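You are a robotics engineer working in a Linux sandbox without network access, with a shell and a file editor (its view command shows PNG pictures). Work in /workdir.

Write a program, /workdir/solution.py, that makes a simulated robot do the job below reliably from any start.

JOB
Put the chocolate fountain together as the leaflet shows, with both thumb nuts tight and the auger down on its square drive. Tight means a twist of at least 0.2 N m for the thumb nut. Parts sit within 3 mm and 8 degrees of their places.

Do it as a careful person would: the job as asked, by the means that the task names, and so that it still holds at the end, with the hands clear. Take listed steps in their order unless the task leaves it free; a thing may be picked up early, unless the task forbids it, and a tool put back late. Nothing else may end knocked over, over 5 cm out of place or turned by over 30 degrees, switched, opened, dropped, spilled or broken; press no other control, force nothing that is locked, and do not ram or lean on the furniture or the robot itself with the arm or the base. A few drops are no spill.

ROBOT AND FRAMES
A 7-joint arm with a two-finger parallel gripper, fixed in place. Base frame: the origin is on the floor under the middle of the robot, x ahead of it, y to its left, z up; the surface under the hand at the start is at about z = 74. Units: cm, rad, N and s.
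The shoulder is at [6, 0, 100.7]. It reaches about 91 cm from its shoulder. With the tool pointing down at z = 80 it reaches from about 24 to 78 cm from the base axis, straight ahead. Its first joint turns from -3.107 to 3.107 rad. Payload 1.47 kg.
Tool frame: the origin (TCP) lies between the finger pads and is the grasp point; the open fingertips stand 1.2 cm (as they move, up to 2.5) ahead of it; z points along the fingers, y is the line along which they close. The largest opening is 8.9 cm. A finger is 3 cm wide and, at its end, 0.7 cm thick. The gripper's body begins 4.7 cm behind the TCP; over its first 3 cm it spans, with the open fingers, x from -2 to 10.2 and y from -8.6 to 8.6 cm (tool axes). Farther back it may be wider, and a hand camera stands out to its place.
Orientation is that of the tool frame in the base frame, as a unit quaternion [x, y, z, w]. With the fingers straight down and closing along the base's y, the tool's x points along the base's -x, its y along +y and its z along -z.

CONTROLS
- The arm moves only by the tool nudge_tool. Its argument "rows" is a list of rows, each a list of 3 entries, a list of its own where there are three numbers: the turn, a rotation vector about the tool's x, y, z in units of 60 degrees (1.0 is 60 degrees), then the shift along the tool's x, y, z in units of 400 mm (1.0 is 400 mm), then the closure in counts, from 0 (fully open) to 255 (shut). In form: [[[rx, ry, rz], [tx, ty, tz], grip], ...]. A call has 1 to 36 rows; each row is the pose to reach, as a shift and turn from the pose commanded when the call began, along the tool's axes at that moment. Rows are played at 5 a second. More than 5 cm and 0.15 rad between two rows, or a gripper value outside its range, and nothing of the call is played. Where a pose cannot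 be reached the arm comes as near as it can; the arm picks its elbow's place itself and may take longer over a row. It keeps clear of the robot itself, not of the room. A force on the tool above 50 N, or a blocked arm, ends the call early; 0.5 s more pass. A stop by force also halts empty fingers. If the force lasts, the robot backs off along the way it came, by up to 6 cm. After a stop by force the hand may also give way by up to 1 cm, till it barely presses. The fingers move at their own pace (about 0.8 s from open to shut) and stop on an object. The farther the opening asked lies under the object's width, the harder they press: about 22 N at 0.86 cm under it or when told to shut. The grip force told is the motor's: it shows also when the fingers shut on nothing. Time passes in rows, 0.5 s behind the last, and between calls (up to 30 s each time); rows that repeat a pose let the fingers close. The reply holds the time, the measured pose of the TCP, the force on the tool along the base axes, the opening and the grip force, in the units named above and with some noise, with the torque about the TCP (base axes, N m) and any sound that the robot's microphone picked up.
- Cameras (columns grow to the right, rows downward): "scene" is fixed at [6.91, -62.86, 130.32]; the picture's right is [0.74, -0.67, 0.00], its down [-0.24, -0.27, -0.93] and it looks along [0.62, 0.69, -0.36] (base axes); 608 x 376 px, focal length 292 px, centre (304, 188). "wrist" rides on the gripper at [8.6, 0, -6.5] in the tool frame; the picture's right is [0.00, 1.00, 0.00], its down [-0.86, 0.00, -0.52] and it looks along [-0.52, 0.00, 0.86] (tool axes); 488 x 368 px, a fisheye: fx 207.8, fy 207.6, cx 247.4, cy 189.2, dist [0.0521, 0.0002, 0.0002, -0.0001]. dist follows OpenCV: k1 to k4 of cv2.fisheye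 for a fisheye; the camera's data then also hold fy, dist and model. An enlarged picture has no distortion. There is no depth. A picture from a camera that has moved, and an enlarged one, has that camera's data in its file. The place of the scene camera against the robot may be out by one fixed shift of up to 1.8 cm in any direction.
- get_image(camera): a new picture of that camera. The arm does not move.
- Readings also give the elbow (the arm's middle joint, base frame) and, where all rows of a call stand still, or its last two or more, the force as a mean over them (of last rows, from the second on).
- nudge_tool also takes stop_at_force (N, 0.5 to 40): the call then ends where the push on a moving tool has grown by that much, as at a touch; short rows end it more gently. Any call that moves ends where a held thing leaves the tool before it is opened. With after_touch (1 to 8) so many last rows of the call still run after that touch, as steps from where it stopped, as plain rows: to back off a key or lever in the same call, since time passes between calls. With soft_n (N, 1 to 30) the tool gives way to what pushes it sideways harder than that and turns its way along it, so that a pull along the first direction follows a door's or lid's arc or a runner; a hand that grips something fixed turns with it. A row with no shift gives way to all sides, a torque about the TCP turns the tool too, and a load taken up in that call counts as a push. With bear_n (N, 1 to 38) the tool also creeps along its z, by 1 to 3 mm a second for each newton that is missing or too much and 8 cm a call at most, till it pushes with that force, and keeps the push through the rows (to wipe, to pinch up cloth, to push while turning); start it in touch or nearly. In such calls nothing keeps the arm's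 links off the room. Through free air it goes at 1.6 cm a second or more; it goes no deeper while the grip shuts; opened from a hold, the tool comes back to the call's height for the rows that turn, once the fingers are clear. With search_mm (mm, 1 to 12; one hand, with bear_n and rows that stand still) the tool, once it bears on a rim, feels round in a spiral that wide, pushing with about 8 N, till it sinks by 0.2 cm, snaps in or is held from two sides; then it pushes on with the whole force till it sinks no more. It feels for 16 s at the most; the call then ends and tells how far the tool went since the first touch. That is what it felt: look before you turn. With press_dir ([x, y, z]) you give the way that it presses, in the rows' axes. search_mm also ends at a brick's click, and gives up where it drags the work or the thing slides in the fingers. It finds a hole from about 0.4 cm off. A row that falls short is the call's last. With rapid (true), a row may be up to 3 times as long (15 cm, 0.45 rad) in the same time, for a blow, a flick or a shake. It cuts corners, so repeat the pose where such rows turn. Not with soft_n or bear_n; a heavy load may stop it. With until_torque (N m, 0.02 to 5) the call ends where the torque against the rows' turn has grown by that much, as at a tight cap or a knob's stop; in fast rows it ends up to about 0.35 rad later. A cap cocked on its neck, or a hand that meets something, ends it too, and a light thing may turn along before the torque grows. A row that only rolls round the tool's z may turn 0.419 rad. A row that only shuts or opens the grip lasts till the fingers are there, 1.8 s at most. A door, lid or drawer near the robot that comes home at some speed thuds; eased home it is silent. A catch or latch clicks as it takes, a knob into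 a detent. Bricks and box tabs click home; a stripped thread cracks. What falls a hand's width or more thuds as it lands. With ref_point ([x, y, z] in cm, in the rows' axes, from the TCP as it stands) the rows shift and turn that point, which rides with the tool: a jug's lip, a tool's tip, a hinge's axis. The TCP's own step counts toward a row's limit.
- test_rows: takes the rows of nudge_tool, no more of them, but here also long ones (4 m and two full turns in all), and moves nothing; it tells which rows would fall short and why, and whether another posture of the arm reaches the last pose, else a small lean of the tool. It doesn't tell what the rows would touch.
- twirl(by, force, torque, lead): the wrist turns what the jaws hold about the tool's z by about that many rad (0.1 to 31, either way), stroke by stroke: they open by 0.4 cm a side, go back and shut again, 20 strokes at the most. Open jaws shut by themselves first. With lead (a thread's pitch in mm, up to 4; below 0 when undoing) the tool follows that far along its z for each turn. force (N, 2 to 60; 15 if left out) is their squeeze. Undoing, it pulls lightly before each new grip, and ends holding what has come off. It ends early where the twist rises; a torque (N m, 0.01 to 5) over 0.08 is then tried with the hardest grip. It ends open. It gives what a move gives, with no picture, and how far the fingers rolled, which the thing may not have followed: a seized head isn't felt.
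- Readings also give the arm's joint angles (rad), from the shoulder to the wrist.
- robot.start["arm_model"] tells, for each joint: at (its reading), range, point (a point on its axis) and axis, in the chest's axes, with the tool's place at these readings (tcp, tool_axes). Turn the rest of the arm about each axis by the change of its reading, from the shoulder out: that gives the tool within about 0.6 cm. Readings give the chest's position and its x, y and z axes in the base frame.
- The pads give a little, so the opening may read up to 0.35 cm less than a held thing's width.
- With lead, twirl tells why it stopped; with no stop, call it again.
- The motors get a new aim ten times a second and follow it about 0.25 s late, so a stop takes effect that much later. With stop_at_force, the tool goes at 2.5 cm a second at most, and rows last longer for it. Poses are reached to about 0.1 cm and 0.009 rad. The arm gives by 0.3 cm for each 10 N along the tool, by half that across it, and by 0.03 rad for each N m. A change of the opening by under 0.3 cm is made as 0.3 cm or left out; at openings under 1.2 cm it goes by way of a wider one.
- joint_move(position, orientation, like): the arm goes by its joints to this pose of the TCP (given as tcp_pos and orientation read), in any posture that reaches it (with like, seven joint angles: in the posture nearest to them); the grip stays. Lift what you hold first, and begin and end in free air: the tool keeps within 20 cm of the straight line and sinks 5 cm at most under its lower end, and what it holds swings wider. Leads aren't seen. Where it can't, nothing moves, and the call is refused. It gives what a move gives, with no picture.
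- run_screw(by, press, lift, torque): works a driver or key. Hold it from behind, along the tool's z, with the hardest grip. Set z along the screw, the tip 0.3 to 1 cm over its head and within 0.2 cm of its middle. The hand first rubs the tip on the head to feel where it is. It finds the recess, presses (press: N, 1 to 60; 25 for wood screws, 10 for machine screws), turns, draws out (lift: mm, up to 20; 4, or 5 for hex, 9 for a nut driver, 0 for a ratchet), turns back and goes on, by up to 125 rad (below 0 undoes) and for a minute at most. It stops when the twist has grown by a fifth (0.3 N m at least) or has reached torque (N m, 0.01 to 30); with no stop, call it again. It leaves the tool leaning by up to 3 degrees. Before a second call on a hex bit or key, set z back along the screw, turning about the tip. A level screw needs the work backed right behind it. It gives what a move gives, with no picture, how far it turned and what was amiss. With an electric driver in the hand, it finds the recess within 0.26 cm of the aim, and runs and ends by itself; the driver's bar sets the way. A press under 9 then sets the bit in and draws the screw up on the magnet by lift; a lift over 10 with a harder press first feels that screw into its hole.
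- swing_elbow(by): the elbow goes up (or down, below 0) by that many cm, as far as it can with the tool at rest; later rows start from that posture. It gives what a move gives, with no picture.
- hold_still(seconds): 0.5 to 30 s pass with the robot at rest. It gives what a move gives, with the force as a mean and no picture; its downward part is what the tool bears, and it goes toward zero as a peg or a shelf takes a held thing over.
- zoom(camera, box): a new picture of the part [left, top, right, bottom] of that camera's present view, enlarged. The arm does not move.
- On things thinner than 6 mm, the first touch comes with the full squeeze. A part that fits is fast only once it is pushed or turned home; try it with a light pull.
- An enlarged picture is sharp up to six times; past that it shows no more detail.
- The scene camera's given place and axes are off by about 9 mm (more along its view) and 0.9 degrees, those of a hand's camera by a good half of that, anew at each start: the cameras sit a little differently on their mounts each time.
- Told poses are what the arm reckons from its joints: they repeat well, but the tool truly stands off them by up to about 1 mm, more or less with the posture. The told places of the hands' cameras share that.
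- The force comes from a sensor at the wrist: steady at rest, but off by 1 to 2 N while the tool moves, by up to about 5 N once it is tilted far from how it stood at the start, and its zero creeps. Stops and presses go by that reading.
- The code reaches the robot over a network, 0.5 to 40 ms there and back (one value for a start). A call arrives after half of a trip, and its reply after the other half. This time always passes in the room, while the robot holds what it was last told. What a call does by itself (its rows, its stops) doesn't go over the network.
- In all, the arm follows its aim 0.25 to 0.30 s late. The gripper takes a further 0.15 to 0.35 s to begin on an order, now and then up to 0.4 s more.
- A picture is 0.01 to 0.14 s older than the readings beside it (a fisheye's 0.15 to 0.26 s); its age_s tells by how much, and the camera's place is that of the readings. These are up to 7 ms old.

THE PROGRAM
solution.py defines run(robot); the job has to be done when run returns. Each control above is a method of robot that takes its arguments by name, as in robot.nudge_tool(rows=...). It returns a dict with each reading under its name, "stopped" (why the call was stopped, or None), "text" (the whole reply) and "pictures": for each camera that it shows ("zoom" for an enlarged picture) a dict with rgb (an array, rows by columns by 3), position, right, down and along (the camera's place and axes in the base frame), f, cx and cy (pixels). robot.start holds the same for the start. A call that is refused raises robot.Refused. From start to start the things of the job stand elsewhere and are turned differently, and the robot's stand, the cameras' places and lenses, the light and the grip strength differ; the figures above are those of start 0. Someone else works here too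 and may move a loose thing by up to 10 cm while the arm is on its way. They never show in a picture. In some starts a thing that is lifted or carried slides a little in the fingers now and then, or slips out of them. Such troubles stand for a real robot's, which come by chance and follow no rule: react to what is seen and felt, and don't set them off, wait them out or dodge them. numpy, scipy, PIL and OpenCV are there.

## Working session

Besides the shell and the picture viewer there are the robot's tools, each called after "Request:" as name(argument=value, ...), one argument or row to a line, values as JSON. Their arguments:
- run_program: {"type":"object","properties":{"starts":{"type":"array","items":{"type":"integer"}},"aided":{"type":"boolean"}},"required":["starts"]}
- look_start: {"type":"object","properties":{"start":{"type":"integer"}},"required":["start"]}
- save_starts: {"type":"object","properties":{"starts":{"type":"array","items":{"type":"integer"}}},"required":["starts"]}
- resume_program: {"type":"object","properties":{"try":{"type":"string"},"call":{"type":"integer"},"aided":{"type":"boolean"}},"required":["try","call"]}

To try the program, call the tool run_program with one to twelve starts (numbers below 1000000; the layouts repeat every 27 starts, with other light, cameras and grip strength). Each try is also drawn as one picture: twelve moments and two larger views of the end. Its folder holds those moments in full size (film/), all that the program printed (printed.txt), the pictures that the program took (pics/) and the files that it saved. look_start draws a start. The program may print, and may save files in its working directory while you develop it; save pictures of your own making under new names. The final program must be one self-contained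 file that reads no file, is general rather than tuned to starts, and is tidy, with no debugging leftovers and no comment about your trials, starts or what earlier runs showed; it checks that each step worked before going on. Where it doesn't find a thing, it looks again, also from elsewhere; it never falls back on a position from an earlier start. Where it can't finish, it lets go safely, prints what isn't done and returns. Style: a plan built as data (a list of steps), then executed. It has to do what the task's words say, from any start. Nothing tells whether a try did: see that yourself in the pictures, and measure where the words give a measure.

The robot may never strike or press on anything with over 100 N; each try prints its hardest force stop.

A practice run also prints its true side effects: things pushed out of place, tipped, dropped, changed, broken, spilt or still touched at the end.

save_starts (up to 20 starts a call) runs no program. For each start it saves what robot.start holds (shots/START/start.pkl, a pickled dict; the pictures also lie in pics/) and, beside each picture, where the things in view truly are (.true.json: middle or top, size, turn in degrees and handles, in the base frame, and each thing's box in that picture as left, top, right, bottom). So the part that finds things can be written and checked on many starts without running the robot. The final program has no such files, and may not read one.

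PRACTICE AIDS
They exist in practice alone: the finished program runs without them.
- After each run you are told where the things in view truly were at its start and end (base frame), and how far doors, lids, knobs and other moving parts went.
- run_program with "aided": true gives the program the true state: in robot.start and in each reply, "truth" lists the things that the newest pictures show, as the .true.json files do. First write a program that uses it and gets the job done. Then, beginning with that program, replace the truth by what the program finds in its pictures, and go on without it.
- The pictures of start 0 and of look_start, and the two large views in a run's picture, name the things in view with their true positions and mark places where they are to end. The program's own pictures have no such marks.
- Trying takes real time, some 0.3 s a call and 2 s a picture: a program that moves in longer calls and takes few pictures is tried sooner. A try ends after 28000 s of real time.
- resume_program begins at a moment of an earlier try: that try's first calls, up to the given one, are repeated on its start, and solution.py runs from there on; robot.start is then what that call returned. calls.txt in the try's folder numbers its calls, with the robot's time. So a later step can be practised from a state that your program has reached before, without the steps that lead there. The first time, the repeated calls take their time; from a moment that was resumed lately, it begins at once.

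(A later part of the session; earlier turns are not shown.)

View /workdir/pics/a.png

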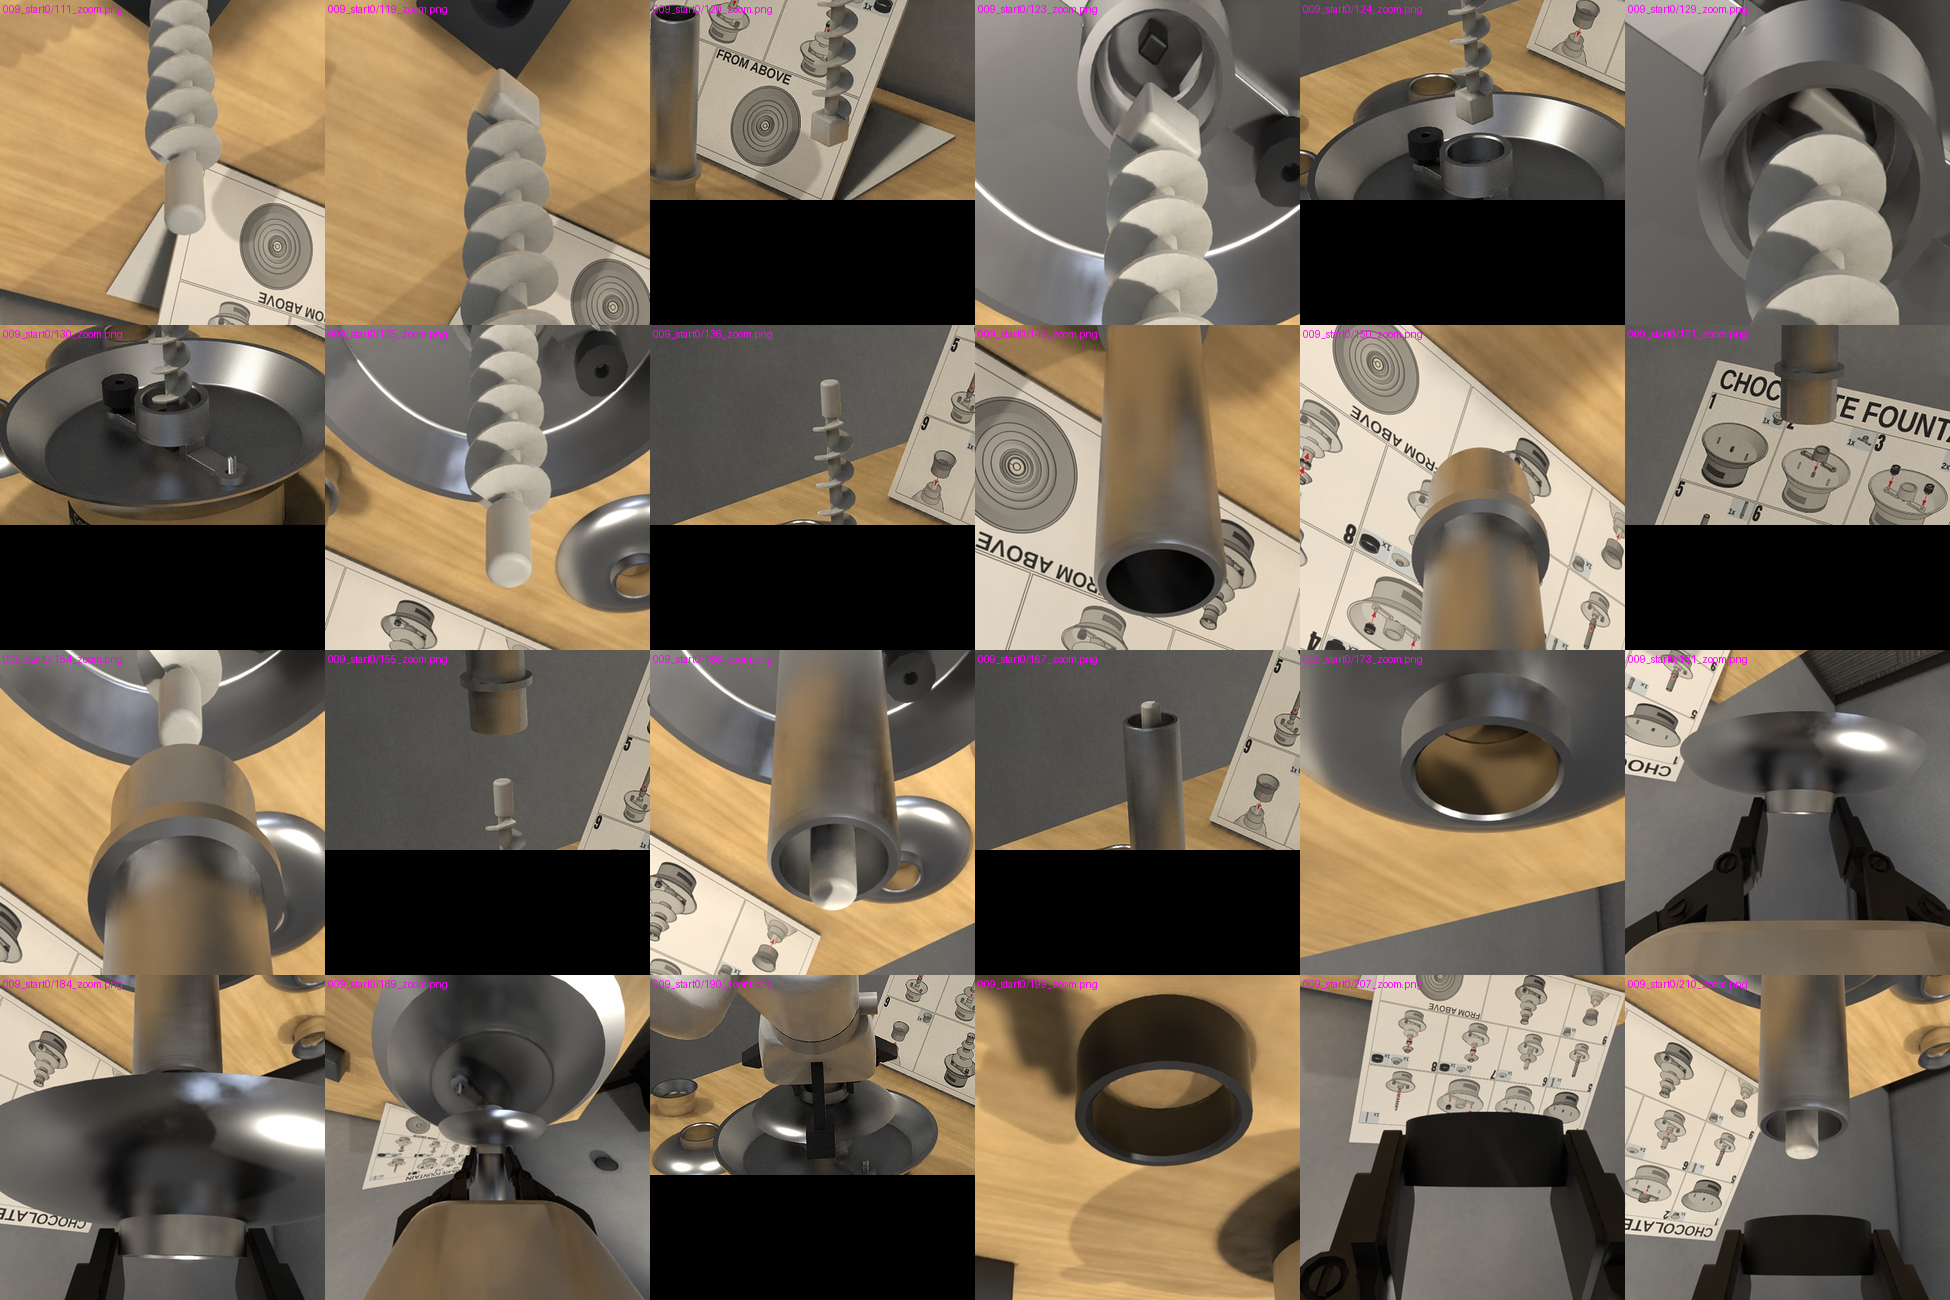

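```bash
cd /workdir; ls; ls dev runs; cat dev/lib0.py dev/lib1.py dev/kin.py
```

```text
dev
pics
runs
shots
solution.py
start0
dev:
cal0.npy
e1.py
e2.py
e3.py
grid.py
kd.py
kin.py
lib0.py
lib1.py
meas.py
mont.py
shape0.py
t1.py
t2.py
t3.py
t4.py
t5.py
t6.py
t7.py
vis0.py

runs:
002_start2
003_start0
004_start0
005_start3
006_start0
007_start0
008_start0
009_start0
import numpy as np, pickle, time
import cv2
from scipy.spatial.transform import Rotation as Rot
np.set_printoptions(precision=2, suppress=True, linewidth=200)

def tool_R(yaw=0.0, pitch=0.0):
    """fingers down; yaw about base z; pitch>0 tips the fingers outward (away from the camera side)"""
    return Rot.from_euler('z', yaw).as_matrix() @ Rot.from_euler('y', -pitch).as_matrix() @ np.diag([-1., 1, -1])

def project(pic, P):
    d = np.atleast_2d(P) - pic['position']
    x, y, z = d @ pic['right'], d @ pic['down'], d @ pic['along']
    if pic.get('model') == 'fisheye':
        r = np.hypot(x, y) + 1e-12
        th = np.arctan2(r, z); k = pic['dist']
        td = th * (1 + k[0]*th**2 + k[1]*th**4 + k[2]*th**6 + k[3]*th**8)
        return np.stack([pic['cx'] + pic['f']*td*x/r, pic['cy'] + pic['fy']*td*y/r], -1)
    return np.stack([pic['cx'] + pic['f']*x/z, pic['cy'] + pic['f']*y/z], -1)

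class Arm:
    def __init__(s, robot):
        s.r = robot; s.last = robot.start
        s.p = np.array(robot.start['tcp_pos'], float); s.R = Rot.from_quat(robot.start['orientation']).as_matrix()
        s.grip = 0
        s.pic = robot.start['pictures'].get('wrist')
        s.n = 0
    def rows_to(s, poses, grip):
        rows = []
        for p, R in poses:
            rv = Rot.from_matrix(s.R.T @ R).as_rotvec() / (np.pi/3)
            rows.append([list(map(float, rv)), list(map(float, s.R.T @ (p - s.p) / 40)), int(grip)])
        return rows
    def move(s, p=None, R=None, grip=None, step=4.0, astep=0.13, hold=0, **kw):
        p = s.p.copy() if p is None else np.array(p, float); R = s.R if R is None else R
        if grip is not None: s.grip = grip
        while True:
            rv = Rot.from_matrix(s.R.T @ R).as_rotvec()
            n = max(1, int(np.ceil(max(np.linalg.norm(p - s.p)/step, np.linalg.norm(rv)/astep))))
            m = min(n, 36-hold)
            poses = [(s.p + (p - s.p)*i/n, s.R @ Rot.from_rotvec(rv*i/n).as_matrix()) for i in range(1, m+1)]
            poses += [poses[-1]]*hold
            r = s.r.nudge_tool(rows=s.rows_to(poses, s.grip), **kw)
            s.last = r
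            s.p, s.R = poses[-1]
            if r['stopped']:
                print('  stopped', r['stopped'])
                s.sync()
                return r
            if m == n: 
                e = np.linalg.norm(np.array(r['tcp_pos']) - s.p)
                if e > 0.3: print('  pos err', np.array(r['tcp_pos']) - s.p); s.sync()
                return r
    def sync(s):
        s.p = np.array(s.last['tcp_pos'], float); s.R = Rot.from_quat(s.last['orientation']).as_matrix()
    def jmove(s, p, R, like=None):
        kw = {} if like is None else dict(like=list(map(float, like)))
        s.last = s.r.joint_move(position=list(map(float, p)), orientation=list(map(float, Rot.from_matrix(R).as_quat())), **kw)
        s.p, s.R = np.array(p, float), R
        return s.last
    def look(s):
        s.pic = s.r.get_image(camera='wrist')['pictures']['wrist']
        return s.pic
    def zoom(s, P, rad, pic=None, cam='wrist'):
        pic = pic or s.pic
        c = project(pic, P)[0]
        h = max(12, pic['f']*rad/np.linalg.norm(np.array(P) - pic['position']))
        H, W = pic['rgb'].shape[:2]
        box = [int(max(0, c[0]-h)), int(max(0, c[1]-h)), int(min(W, c[0]+h)), int(min(H, c[1]+h))]
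        r = s.r.zoom(camera=cam, box=box)
        return r['pictures']['zoom']
    def cam_pose(s, target, dist, yaw, pitch, up=0.0):
        """tool pose that puts the camera at dist from target, which shows `up` rad above the optical axis"""
        R = tool_R(yaw, pitch)
        a = np.array([-0.517, 0, 0.856]); dn = np.array([-0.856, 0, -0.517])
        d = R @ (a*np.cos(up) - dn*np.sin(up))
        return np.array(target) - d*dist - R @ np.array([8.6, 0, -6.5]), R
def tip_z(w): return 1.2 + np.sqrt(5.5**2 - (w/2-0.89)**2) - 4.204
def counts(w): return int(np.clip(round(255*(1-w/8.9)),0,255))
class Arm2(Arm):
    def rep(s, tag=''):
        r=s.last
        print(f"[{tag}] t={r['clock']} p={r['tcp_pos']} F={r.get('mean force', r['wrist_force'])} T={r['wrist_torque']} w={r['grip_width']} gf={r['gripper_force']} stop={r['stopped']}", [l for l in r['text'].split('\n') if l.split(':')[0] not in ('clock','tcp_pos','orientation','wrist_force','wrist_torque','grip_width','gripper_force','joint angles','elbow','chest position','chest axes','mean force',"joints allow a turn about the tool's z of")])
    def go(s,p,R):
        q,e=s.K.posture(np.array([p]),np.array([R]),0)
        s.jmove(p,R,q[0]); s.move(hold=2)
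    def exact(s,p,R=None,n=3):
        R=s.R if R is None else R; p=np.array(p,float)
        s.move(p,R,hold=3)
        for i in range(n):
            s.sync(); e=p-s.p; er=Rot.from_matrix(s.R.T@R).as_rotvec()
            print('   exact',i,e.round(3),(er*1000).round(1))
            if np.linalg.norm(e)<0.025 and np.linalg.norm(er)<0.003: break
            s.move(p,R,hold=3)
        s.p,s.R=p,R
    def truth(s,name):
        r=s.r.get_image(camera='scene'); T=[t for t in r['truth'] if t['name']==name]
        print('   TRUTH',[(t['centre'],t['yaw'],t['tilt'],t['foot_top_z']) for t in T]); return T
    def snap(s,off=(0,0,2),rad=4,scene=True):
        s.look(); s.zoom(s.p+s.R@np.array(off),rad)
        if scene: s.zoom(s.p+s.R@np.array(off),max(rad,7),pic=s.scene,cam='scene')
def begin(robot):
    A=Arm2(robot); A.K=Kin(robot.start) if 'arm_model' in robot.start else None
    A.scene=robot.get_image(camera='scene')['pictures']['scene']
    return A
class Kin:
    def __init__(s, start):
        m = start['arm_model']
        s.C = np.array(start['chest axes'], float).T; s.o = np.array(start['chest position'], float)
        s.q0 = np.array(m['at']); s.lo, s.hi = np.array(m['range']).T
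        s.pt = np.array(m['point']) @ s.C.T + s.o
        ax = np.array(m['axis']) @ s.C.T; s.ax = ax/np.linalg.norm(ax, axis=1)[:, None]
        s.tcp = s.C @ np.array(m['tcp']) + s.o; s.R0 = s.C @ np.array(m['tool_axes']).T
    def fk(s, q):
        n = len(q); R = np.tile(np.eye(3), (n, 1, 1)); t = np.zeros((n, 3)); P = []; A = []
        for j in range(7):
            P.append(R @ s.pt[j] + t); A.append(R @ s.ax[j])
            Rj = Rot.from_rotvec(np.outer(q[:, j] - s.q0[j], s.ax[j])).as_matrix()
            R = R @ Rj; t = P[-1] - R @ s.pt[j]
        return R @ s.tcp + t, R @ s.R0, np.stack(P, 1), np.stack(A, 1)
    def ik(s, p, R, q, iters=40):
        q = q.copy(); mid = (s.lo+s.hi)/2; half = (s.hi-s.lo)/2
        for it in range(iters):
            pp, RR, P, A = s.fk(q)
            e = np.concatenate([(p-pp)/30, Rot.from_matrix(R @ RR.transpose(0,2,1)).as_rotvec()], 1)
            J = np.concatenate([np.cross(A, pp[:,None]-P)/30, A], 2).transpose(0,2,1)
            Jp = J.transpose(0,2,1) @ np.linalg.inv(J @ J.transpose(0,2,1) + 2e-3*np.eye(6))
            u = (q-mid)/half
            g = -np.sign(u)*np.maximum(np.abs(u)-0.8, 0)*3
            g[:,2] -= 0.1*q[:,2]*np.abs(np.sin(q[:,1]))
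            if it > iters-8: g *= 0
            dq = g + (Jp @ (e - (J @ g[...,None])[...,0])[...,None])[...,0]
            dq *= np.minimum(1, 0.4/np.abs(dq).max(1, keepdims=True).clip(1e-9))
            q = np.clip(q+dq, s.lo+0.03, s.hi-0.03)
        return q, np.linalg.norm(e, axis=1)*30
    def posture(s, p, R, side):
        az = np.arctan2(p[:,1], p[:,0]-6)
        q = np.tile([0, 0, 0, 1.7, 0, 1.3, 0.], (len(p),1)); q[:,0] = az
        h = -R[:,:,0]
        psi = np.arctan2(h[:,1], h[:,0]) - az
        q[:,6] = np.clip(((-psi) % (2*np.pi)) - np.pi, -2.9, 2.9) if side == 0 else 0
        return s.ik(p, R, q)
```

```bash
cd /workdir; cat dev/vis0.py dev/shape0.py dev/t5.py dev/mont.py; cat dev/e3.py
```

```text
import numpy as np, cv2, json, glob, pickle, time
from scipy.spatial.transform import Rotation as Rot
np.set_printoptions(precision=3, suppress=True, linewidth=200)
def load(f):
    d=json.load(open(f[:-4]+'.json')); d={k:(np.array(v) if isinstance(v,list) else v) for k,v in d.items()}
    d['rgb']=cv2.imread(f)[...,::-1].copy(); return d
def rotvec(v): return Rot.from_rotvec(v).as_matrix()
def sample(img, uv):
    sh = uv.shape[:-1]; u = uv.reshape(-1, sh[-1], 2).astype(np.float32)
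    return cv2.remap(img, u[...,0], u[...,1], cv2.INTER_LINEAR).reshape(sh+img.shape[2:])
class View:
    def __init__(s, pic, cal=np.zeros(6)):
        s.pic = pic; s.rgb = pic['rgb']
        s.told_R = Rot.from_matrix(np.stack([pic['right'], pic['down'], pic['along']], 1)).as_matrix(); s.told_p = np.array(pic['position'], float)
        s.set(cal); s._g = {}
    def set(s, cal):
        s.p = s.told_p + s.told_R @ cal[:3]; s.R = s.told_R @ rotvec(cal[3:])
    def project(s, P):
        X = (P - s.p) @ s.R; c = s.pic
        if c.get('model') == 'fisheye':
            r = np.hypot(X[...,0], X[...,1]) + 1e-9; th = np.arctan2(r, X[...,2])
            k = th*(1 + sum(d*th**(2*i+2) for i, d in enumerate(c['dist'])))/r
        else: k = 1/np.maximum(X[...,2], 1e-3)
        return X[...,:2]*k[...,None]*[c['f'], c.get('fy', c['f'])] + [c['cx'], c['cy']]
    def grad(s, blur):
        if blur not in s._g:
            im = cv2.GaussianBlur(np.sqrt(s.rgb.astype(np.float32)+4), (0,0), blur)
            s._g[blur] = cv2.Sobel(im,-1,1,0)/8, cv2.Sobel(im,-1,0,1)/8
        return s._g[blur]
    def normals(s, P, T):
        uv = s.project(P); D = np.stack([s.project(P+e*0.01)-uv for e in np.eye(3)], 1)/0.01
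        t = np.einsum('ni,nij->nj', T, D); n = t[:, ::-1]*[1,-1]/(np.linalg.norm(t, axis=1, keepdims=True)+1e-9)
        return uv, n, np.einsum('nij,nj->ni', D, n)
    def strength(s, uv, n, blur=0.8):
        gx, gy = (sample(g, uv) for g in s.grad(blur))
        return np.linalg.norm(gx*n[...,0:1] + gy*n[...,1:2], axis=-1), np.linalg.norm(gx*n[...,1:2] - gy*n[...,0:1], axis=-1)
    def edges(s, P, T, reach):
        uv, n, g = s.normals(P, T)
        off = np.arange(-reach-0.5, reach+0.6, 0.5)
        a, b = s.strength(uv[:,None]+off[:,None]*n[:,None], n[:,None])
        q = (a/(a+0.25)*(a > 2*b))[:,1:-1]*(a[:,1:-1] >= a[:,:-2])*(a[:,1:-1] >= a[:,2:])
        k = np.argmax(q*np.exp(-(off[1:-1]/reach)**2), 1); i = np.arange(len(P))
        l, m, r = a[i,k], a[i,k+1], a[i,k+2]
        d = off[k+1] + 0.25*(r-l)/np.maximum(2*m-l-r, 1e-6)*(q[i,k] > 0)
        H, W = s.rgb.shape[:2]
        ok = (uv[:,0] > 3)&(uv[:,1] > 3)&(uv[:,0] < W-4)&(uv[:,1] < H-4)
        return d, q[i,k]**2*ok, g
def circle(r, z, n=60, c=(0,0), a0=0, a1=2*np.pi):
    a = np.linspace(a0, a1, n, endpoint=False); u = np.stack([np.cos(a), np.sin(a), 0*a], 1)
    return u*r + [c[0], c[1], z], np.stack([-np.sin(a), np.cos(a), 0*a], 1)
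def overlay(v, P, im=None, col=(255,0,0), scale=1):
    if im is None: im = cv2.resize(v.rgb, None, fx=scale, fy=scale, interpolation=cv2.INTER_CUBIC)
    for p in (v.project(P)+.5)*scale-.5:
        if abs(p).max()<1e4: cv2.circle(im, (int(round(p[0])), int(round(p[1]))), 0 if scale==1 else 1, col, -1)
    return im
def tile(ims, cols, out='/workdir/pics/a.png'):
    h=max(i.shape[0] for i in ims); w=max(i.shape[1] for i in ims)
    M=np.zeros((h*((len(ims)+cols-1)//cols), w*cols, 3), np.uint8)
    for k,i in enumerate(ims): M[k//cols*h:k//cols*h+i.shape[0], k%cols*w:k%cols*w+i.shape[1]]=i
    cv2.imwrite(out, M[...,::-1])
from vis0 import *
def segment(a, b, step=0.25):
    a, b = np.array(a, float), np.array(b, float); n = max(2, int(np.linalg.norm(b-a)/step))
    return a + np.outer((np.arange(n)+.5)/n, b-a), np.tile((b-a)/np.linalg.norm(b-a), (n,1))
class Lathe:
    def __init__(s, prof, c=(0,0)):
        s.prof = prof; s.c = np.array([c[0], c[1], 0.]); pts = np.array([p[:2] for p in prof])
        s.mask = np.zeros((int(pts[:,1].max()*50)+4, int(pts[:,0].max()*50)+4), np.uint8)
        cv2.fillPoly(s.mask, [np.round(pts*50+[0,1]).astype(np.int32)], 1)
        s.mask = cv2.erode(s.mask, np.ones((3,3), np.uint8))
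    def inside(s, P):
        P = P - s.c
        return s.mask[np.clip(np.round(P[...,2]*50+1).astype(int), 0, len(s.mask)-1), np.clip(np.round(np.hypot(P[...,0], P[...,1])*50).astype(int), 0, s.mask.shape[1]-1)] > 0
    def lines(s, eye):
        out = [circle(p[0], p[1], 60, s.c) for p in s.prof if 'e' in p[2:] or 'ew' in p[2:]]
        e = eye - s.c
        for a, b in zip(s.prof, s.prof[1:]):
            if 'w' in a[2:] or 'ew' in a[2:]:
                c = (a[0] + (b[0]-a[0])/(b[1]-a[1])*(e[2]-a[1]))/np.hypot(e[0], e[1])
                if abs(c) < 1:
                    for k in (1,-1):
                        f = np.arctan2(e[1], e[0]) + k*np.arccos(c)
                        P=np.array([[p[0]*np.cos(f), p[0]*np.sin(f), p[1]] for p in (a,b)])+s.c
                        out.append(segment(P[0],P[1],np.linalg.norm(P[1]-P[0])/10.5))
        return out
def outline(lathes, eye, extra=()):
    P, T = map(np.vstack, zip(*([l for la in lathes for l in la.lines(eye)]+list(extra))))
    d = eye - P; d /= np.linalg.norm(d, axis=1, keepdims=True)
    Q = P[:,None] + d[:,None]*np.geomspace(0.06, 20, 150)[:,None]
    hid = np.zeros(len(P), bool)
    for la in lathes: hid |= la.inside(Q).any(1)
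    return P, T, ~hid
def dimfit(name, files, c, yaw, make, dims, cal, reach=(8,6,5,4,3,3,2,2,2)):
    V=[View(load(f),cal) for f in files]; keys=list(dims); x0=np.array([dims[k] for k in keys],float); x=x0.copy(); off=np.zeros((len(V),3)); yw=np.radians(yaw)
    for rc in reach:
        n=len(x)+1+3*len(V); pri=np.r_[np.full(len(x),1/.1**2),1/.02**2,np.full(3*len(V),1/.04**2)]
        H=np.diag(pri); b=-pri*np.r_[x-x0,yw-np.radians(yaw),off.ravel()]; R=rotvec([0,0,yw]); ims=[]
        for i,v in enumerate(V):
            o=np.array([c[0],c[1],74])+off[i]; eye=(v.p-o)@R
            f=lambda x:outline(*(lambda m:(m[0],eye,m[1]))(make(**dict(zip(keys,x)))))
            P,T,vis=f(x); W=P@R.T+o; d,w,g=v.edges(W,T@R.T,rc); w=w*vis/(1+(d/(rc/3))**2)
            J=np.zeros((len(P),n))
            for k in range(len(x)):
                x2=x.copy(); x2[k]+=1e-4; J[:,k]=((f(x2)[0]-P)@R.T*g).sum(1)/1e-4
            J[:,len(x)]=np.cross(W-o,g)[:,2]; J[:,len(x)+1+3*i:len(x)+4+3*i]=g
            w=w*.1; H+=J.T@(J*w[:,None]); b+=J.T@(w*d); ims.append(overlay(v,W[vis]))
        dx=np.linalg.solve(H,b); x+=dx[:len(x)]; yw+=dx[len(x)]; off+=dx[len(x)+1:].reshape(-1,3)
    print(name,{k:round(float(a),3) for k,a in zip(keys,x)},'yaw',round(np.degrees(yw),1),off.round(2).tolist())
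    return ims
from vis0 import *
fs=sorted(glob.glob('/workdir/runs/006_start0/pics/*wrist.png'))
V=[View(load(f)) for f in fs]
# truth-anchored calibration
C=[((52.8,9.6),11.3,83.9),((65,35),7.2,74),((48.6,30.3),5.8,74),((46.3,-20.8),4.4,74),((49.5,-7.9),2.35,75.8),((42.8,-10.6),2.35,75.8),((36.7,34.1),1.28,76),((37.6,14.2),1.28,76),((51.4,42.6),2.9,77)]
cal=np.array([0,0,0,0,0,0.])
for reach in (8,8,6,6,4,4,3,2,2,1.5,1.5):
    H=np.diag(1/np.array([.5]*3+[.01]*3)**2); b=-H@cal; st=[]
    for v in V:
        v.set(cal); P,T=map(np.vstack,zip(*[circle(r,z,int(20+8*r),c) for c,r,z in C]))
        d,w,g=v.edges(P,T,reach); w=w/(1+(d/(reach/3))**2)
        J=-np.hstack([g@v.R,np.cross(P-v.p,g)@v.R]); H+=J.T@(J*w[:,None]); b+=J.T@(w*d); st.append(np.sqrt((w*d*d).sum()/w.sum()))
    cal+=np.linalg.solve(H,b); print(reach,cal,np.mean(st))
np.save('/workdir/dev/cal0.npy',cal)
ims=[]
for k in (2,5,9,16):
    v=V[k]; v.set(cal); ims.append(overlay(v,P,scale=2))
tile(ims,2)
import sys, glob
from PIL import Image, ImageDraw
def mont(fs, out, cols=4, size=None):
    ims=[Image.open(f).convert('RGB') for f in fs]
    if size: ims=[im.resize((size,int(size*im.size[1]/im.size[0])), Image.LANCZOS) for im in ims]
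    w=max(i.size[0] for i in ims); h=max(i.size[1] for i in ims)
    rows=(len(ims)+cols-1)//cols
    M=Image.new('RGB',(w*min(cols,len(ims)),h*rows))
    for i,im in enumerate(ims):
        ImageDraw.Draw(im).text((3,3),'/'.join(fs[i].split('/')[-3:]).replace('/pics',''),fill=(255,0,255))
        M.paste(im,((i%cols)*w,(i//cols)*h))
    M.save(out)
if __name__=='__main__':
    mont(sys.argv[3:], '/workdir/pics/a.png', int(sys.argv[1]), int(sys.argv[2]) or None)
def grasp(c,zc,w,yaw,pitch,h):
    R=tool_R(yaw,pitch); hd=np.array([np.cos(yaw),np.sin(yaw),0])
    return np.array([c[0],c[1],zc])-h*hd-R@[1.5,0,tip_z(w)],R
def run(robot):
    A=begin(robot); A.K=Kin.__new__(Kin); A.K.__dict__=KD
    B=np.array([52.7,9.68]); by=np.radians(-87); up=np.array([0,0,1.]); rad=np.radians
    def guarded(p,f=4,step=.4):
        A.move(p,step=step,stop_at_force=f); A.rep('guard'); print('    left',(np.array(A.last['tcp_pos'])-p).round(2))
    def pick(c,zc,w,yaw,pitch,h,lift,name):
        p,R=grasp(c,zc,w,yaw,pitch,h)
        A.move([A.p[0],A.p[1],max(A.p[2],108)]); A.go([p[0],p[1],108],R); A.move(p+up*8,grip=counts(w+2),hold=3); A.snap((5,0,7),4,False)
        guarded(p); A.move(grip=255,hold=7); A.rep('shut'); A.move(p+up*3,step=.5); A.move(p+up*lift,hold=3); A.rep('lift'); A.truth(name)
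    # auger
    c=(71.5,-9.5); pick(c,92.2,1.3,rad(30),rad(25),.8,13,'white auger'); A.snap((6,0,16),5)
    p,R=grasp(B,81.4+17.6,1.3,rad(30+8),rad(25),.8)
    A.move(p+up*6,R,hold=3); A.snap((7,0,17),4); guarded(p+up*1.5); guarded(p-up*.2,2,.2); A.truth('white auger'); A.snap((7,0,17),3)
    A.move(grip=counts(4),hold=6); A.move(A.p+up*8,hold=2); A.truth('white auger'); A.snap((5,0,9),4)
    # column
    pick((73.6,7.9),87,3.8,rad(40),rad(30),.8,31,'steel column'); A.snap((7,0,13),5)
    p,R=grasp(B,82.7+13,3.8,rad(50),rad(30),.8)
    A.move([p[0],p[1],A.p[2]],R,hold=3); A.snap((7,0,15),4); guarded(p+up*3); guarded(p-up*.3,4,.2); A.truth('steel column')
    A.move(grip=counts(6),hold=6); A.move(A.p+up*10,hold=2); A.truth('steel column'); A.truth('white auger'); A.snap((5,0,8),4)
    z=86.1
    for name,c,zc,H,yaw in (('large tier',(65,35),1.72,2.8,60),('black spacer',(49.55,-7.9),.15,1.8,30),('medium tier',(48.55,30.3),1.72,2.8,105),('black spacer',(42.8,-10.6),.15,1.8,35),('small tier',(46.3,-20.8),1.72,2.8,35),('steel crown',(51.4,42.65),1.7,3,100)):
        w=5.8 if 'crown' in name else 4.7
        pick(c,74+zc,w,rad(yaw),rad(45),.45,30,name); A.snap((2,0,2),7 if 'tier' in name else 4,False)
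        p,R=grasp(B,z+zc,w,rad(55),rad(45),.45)
        A.move([p[0],p[1],A.p[2]],R,hold=3); A.snap((4,0,4),5,False); guarded(p-up*.3,4); A.truth(name); A.snap((0,0,-2),10)
        A.move(grip=counts(w+2),hold=6); A.truth(name); A.move(A.p-np.array([np.cos(rad(55)),np.sin(rad(55)),-1])*5); z+=H
    A.snap((8,0,8),12)
```

View /workdir/start0/pics/000_scene.png

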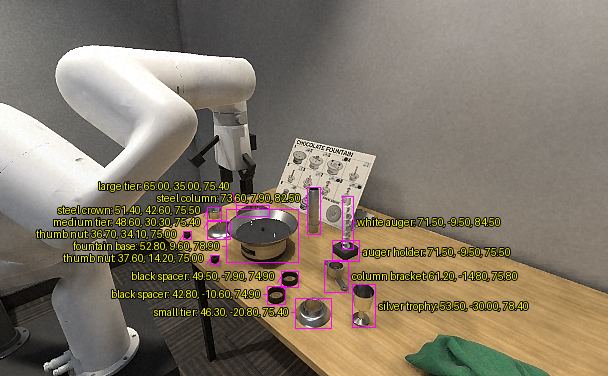

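View /workdir/start0/pics/000_wrist.png

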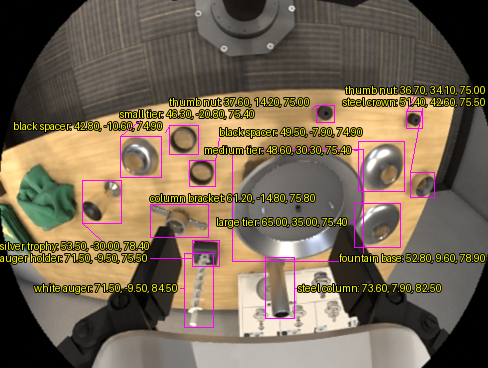

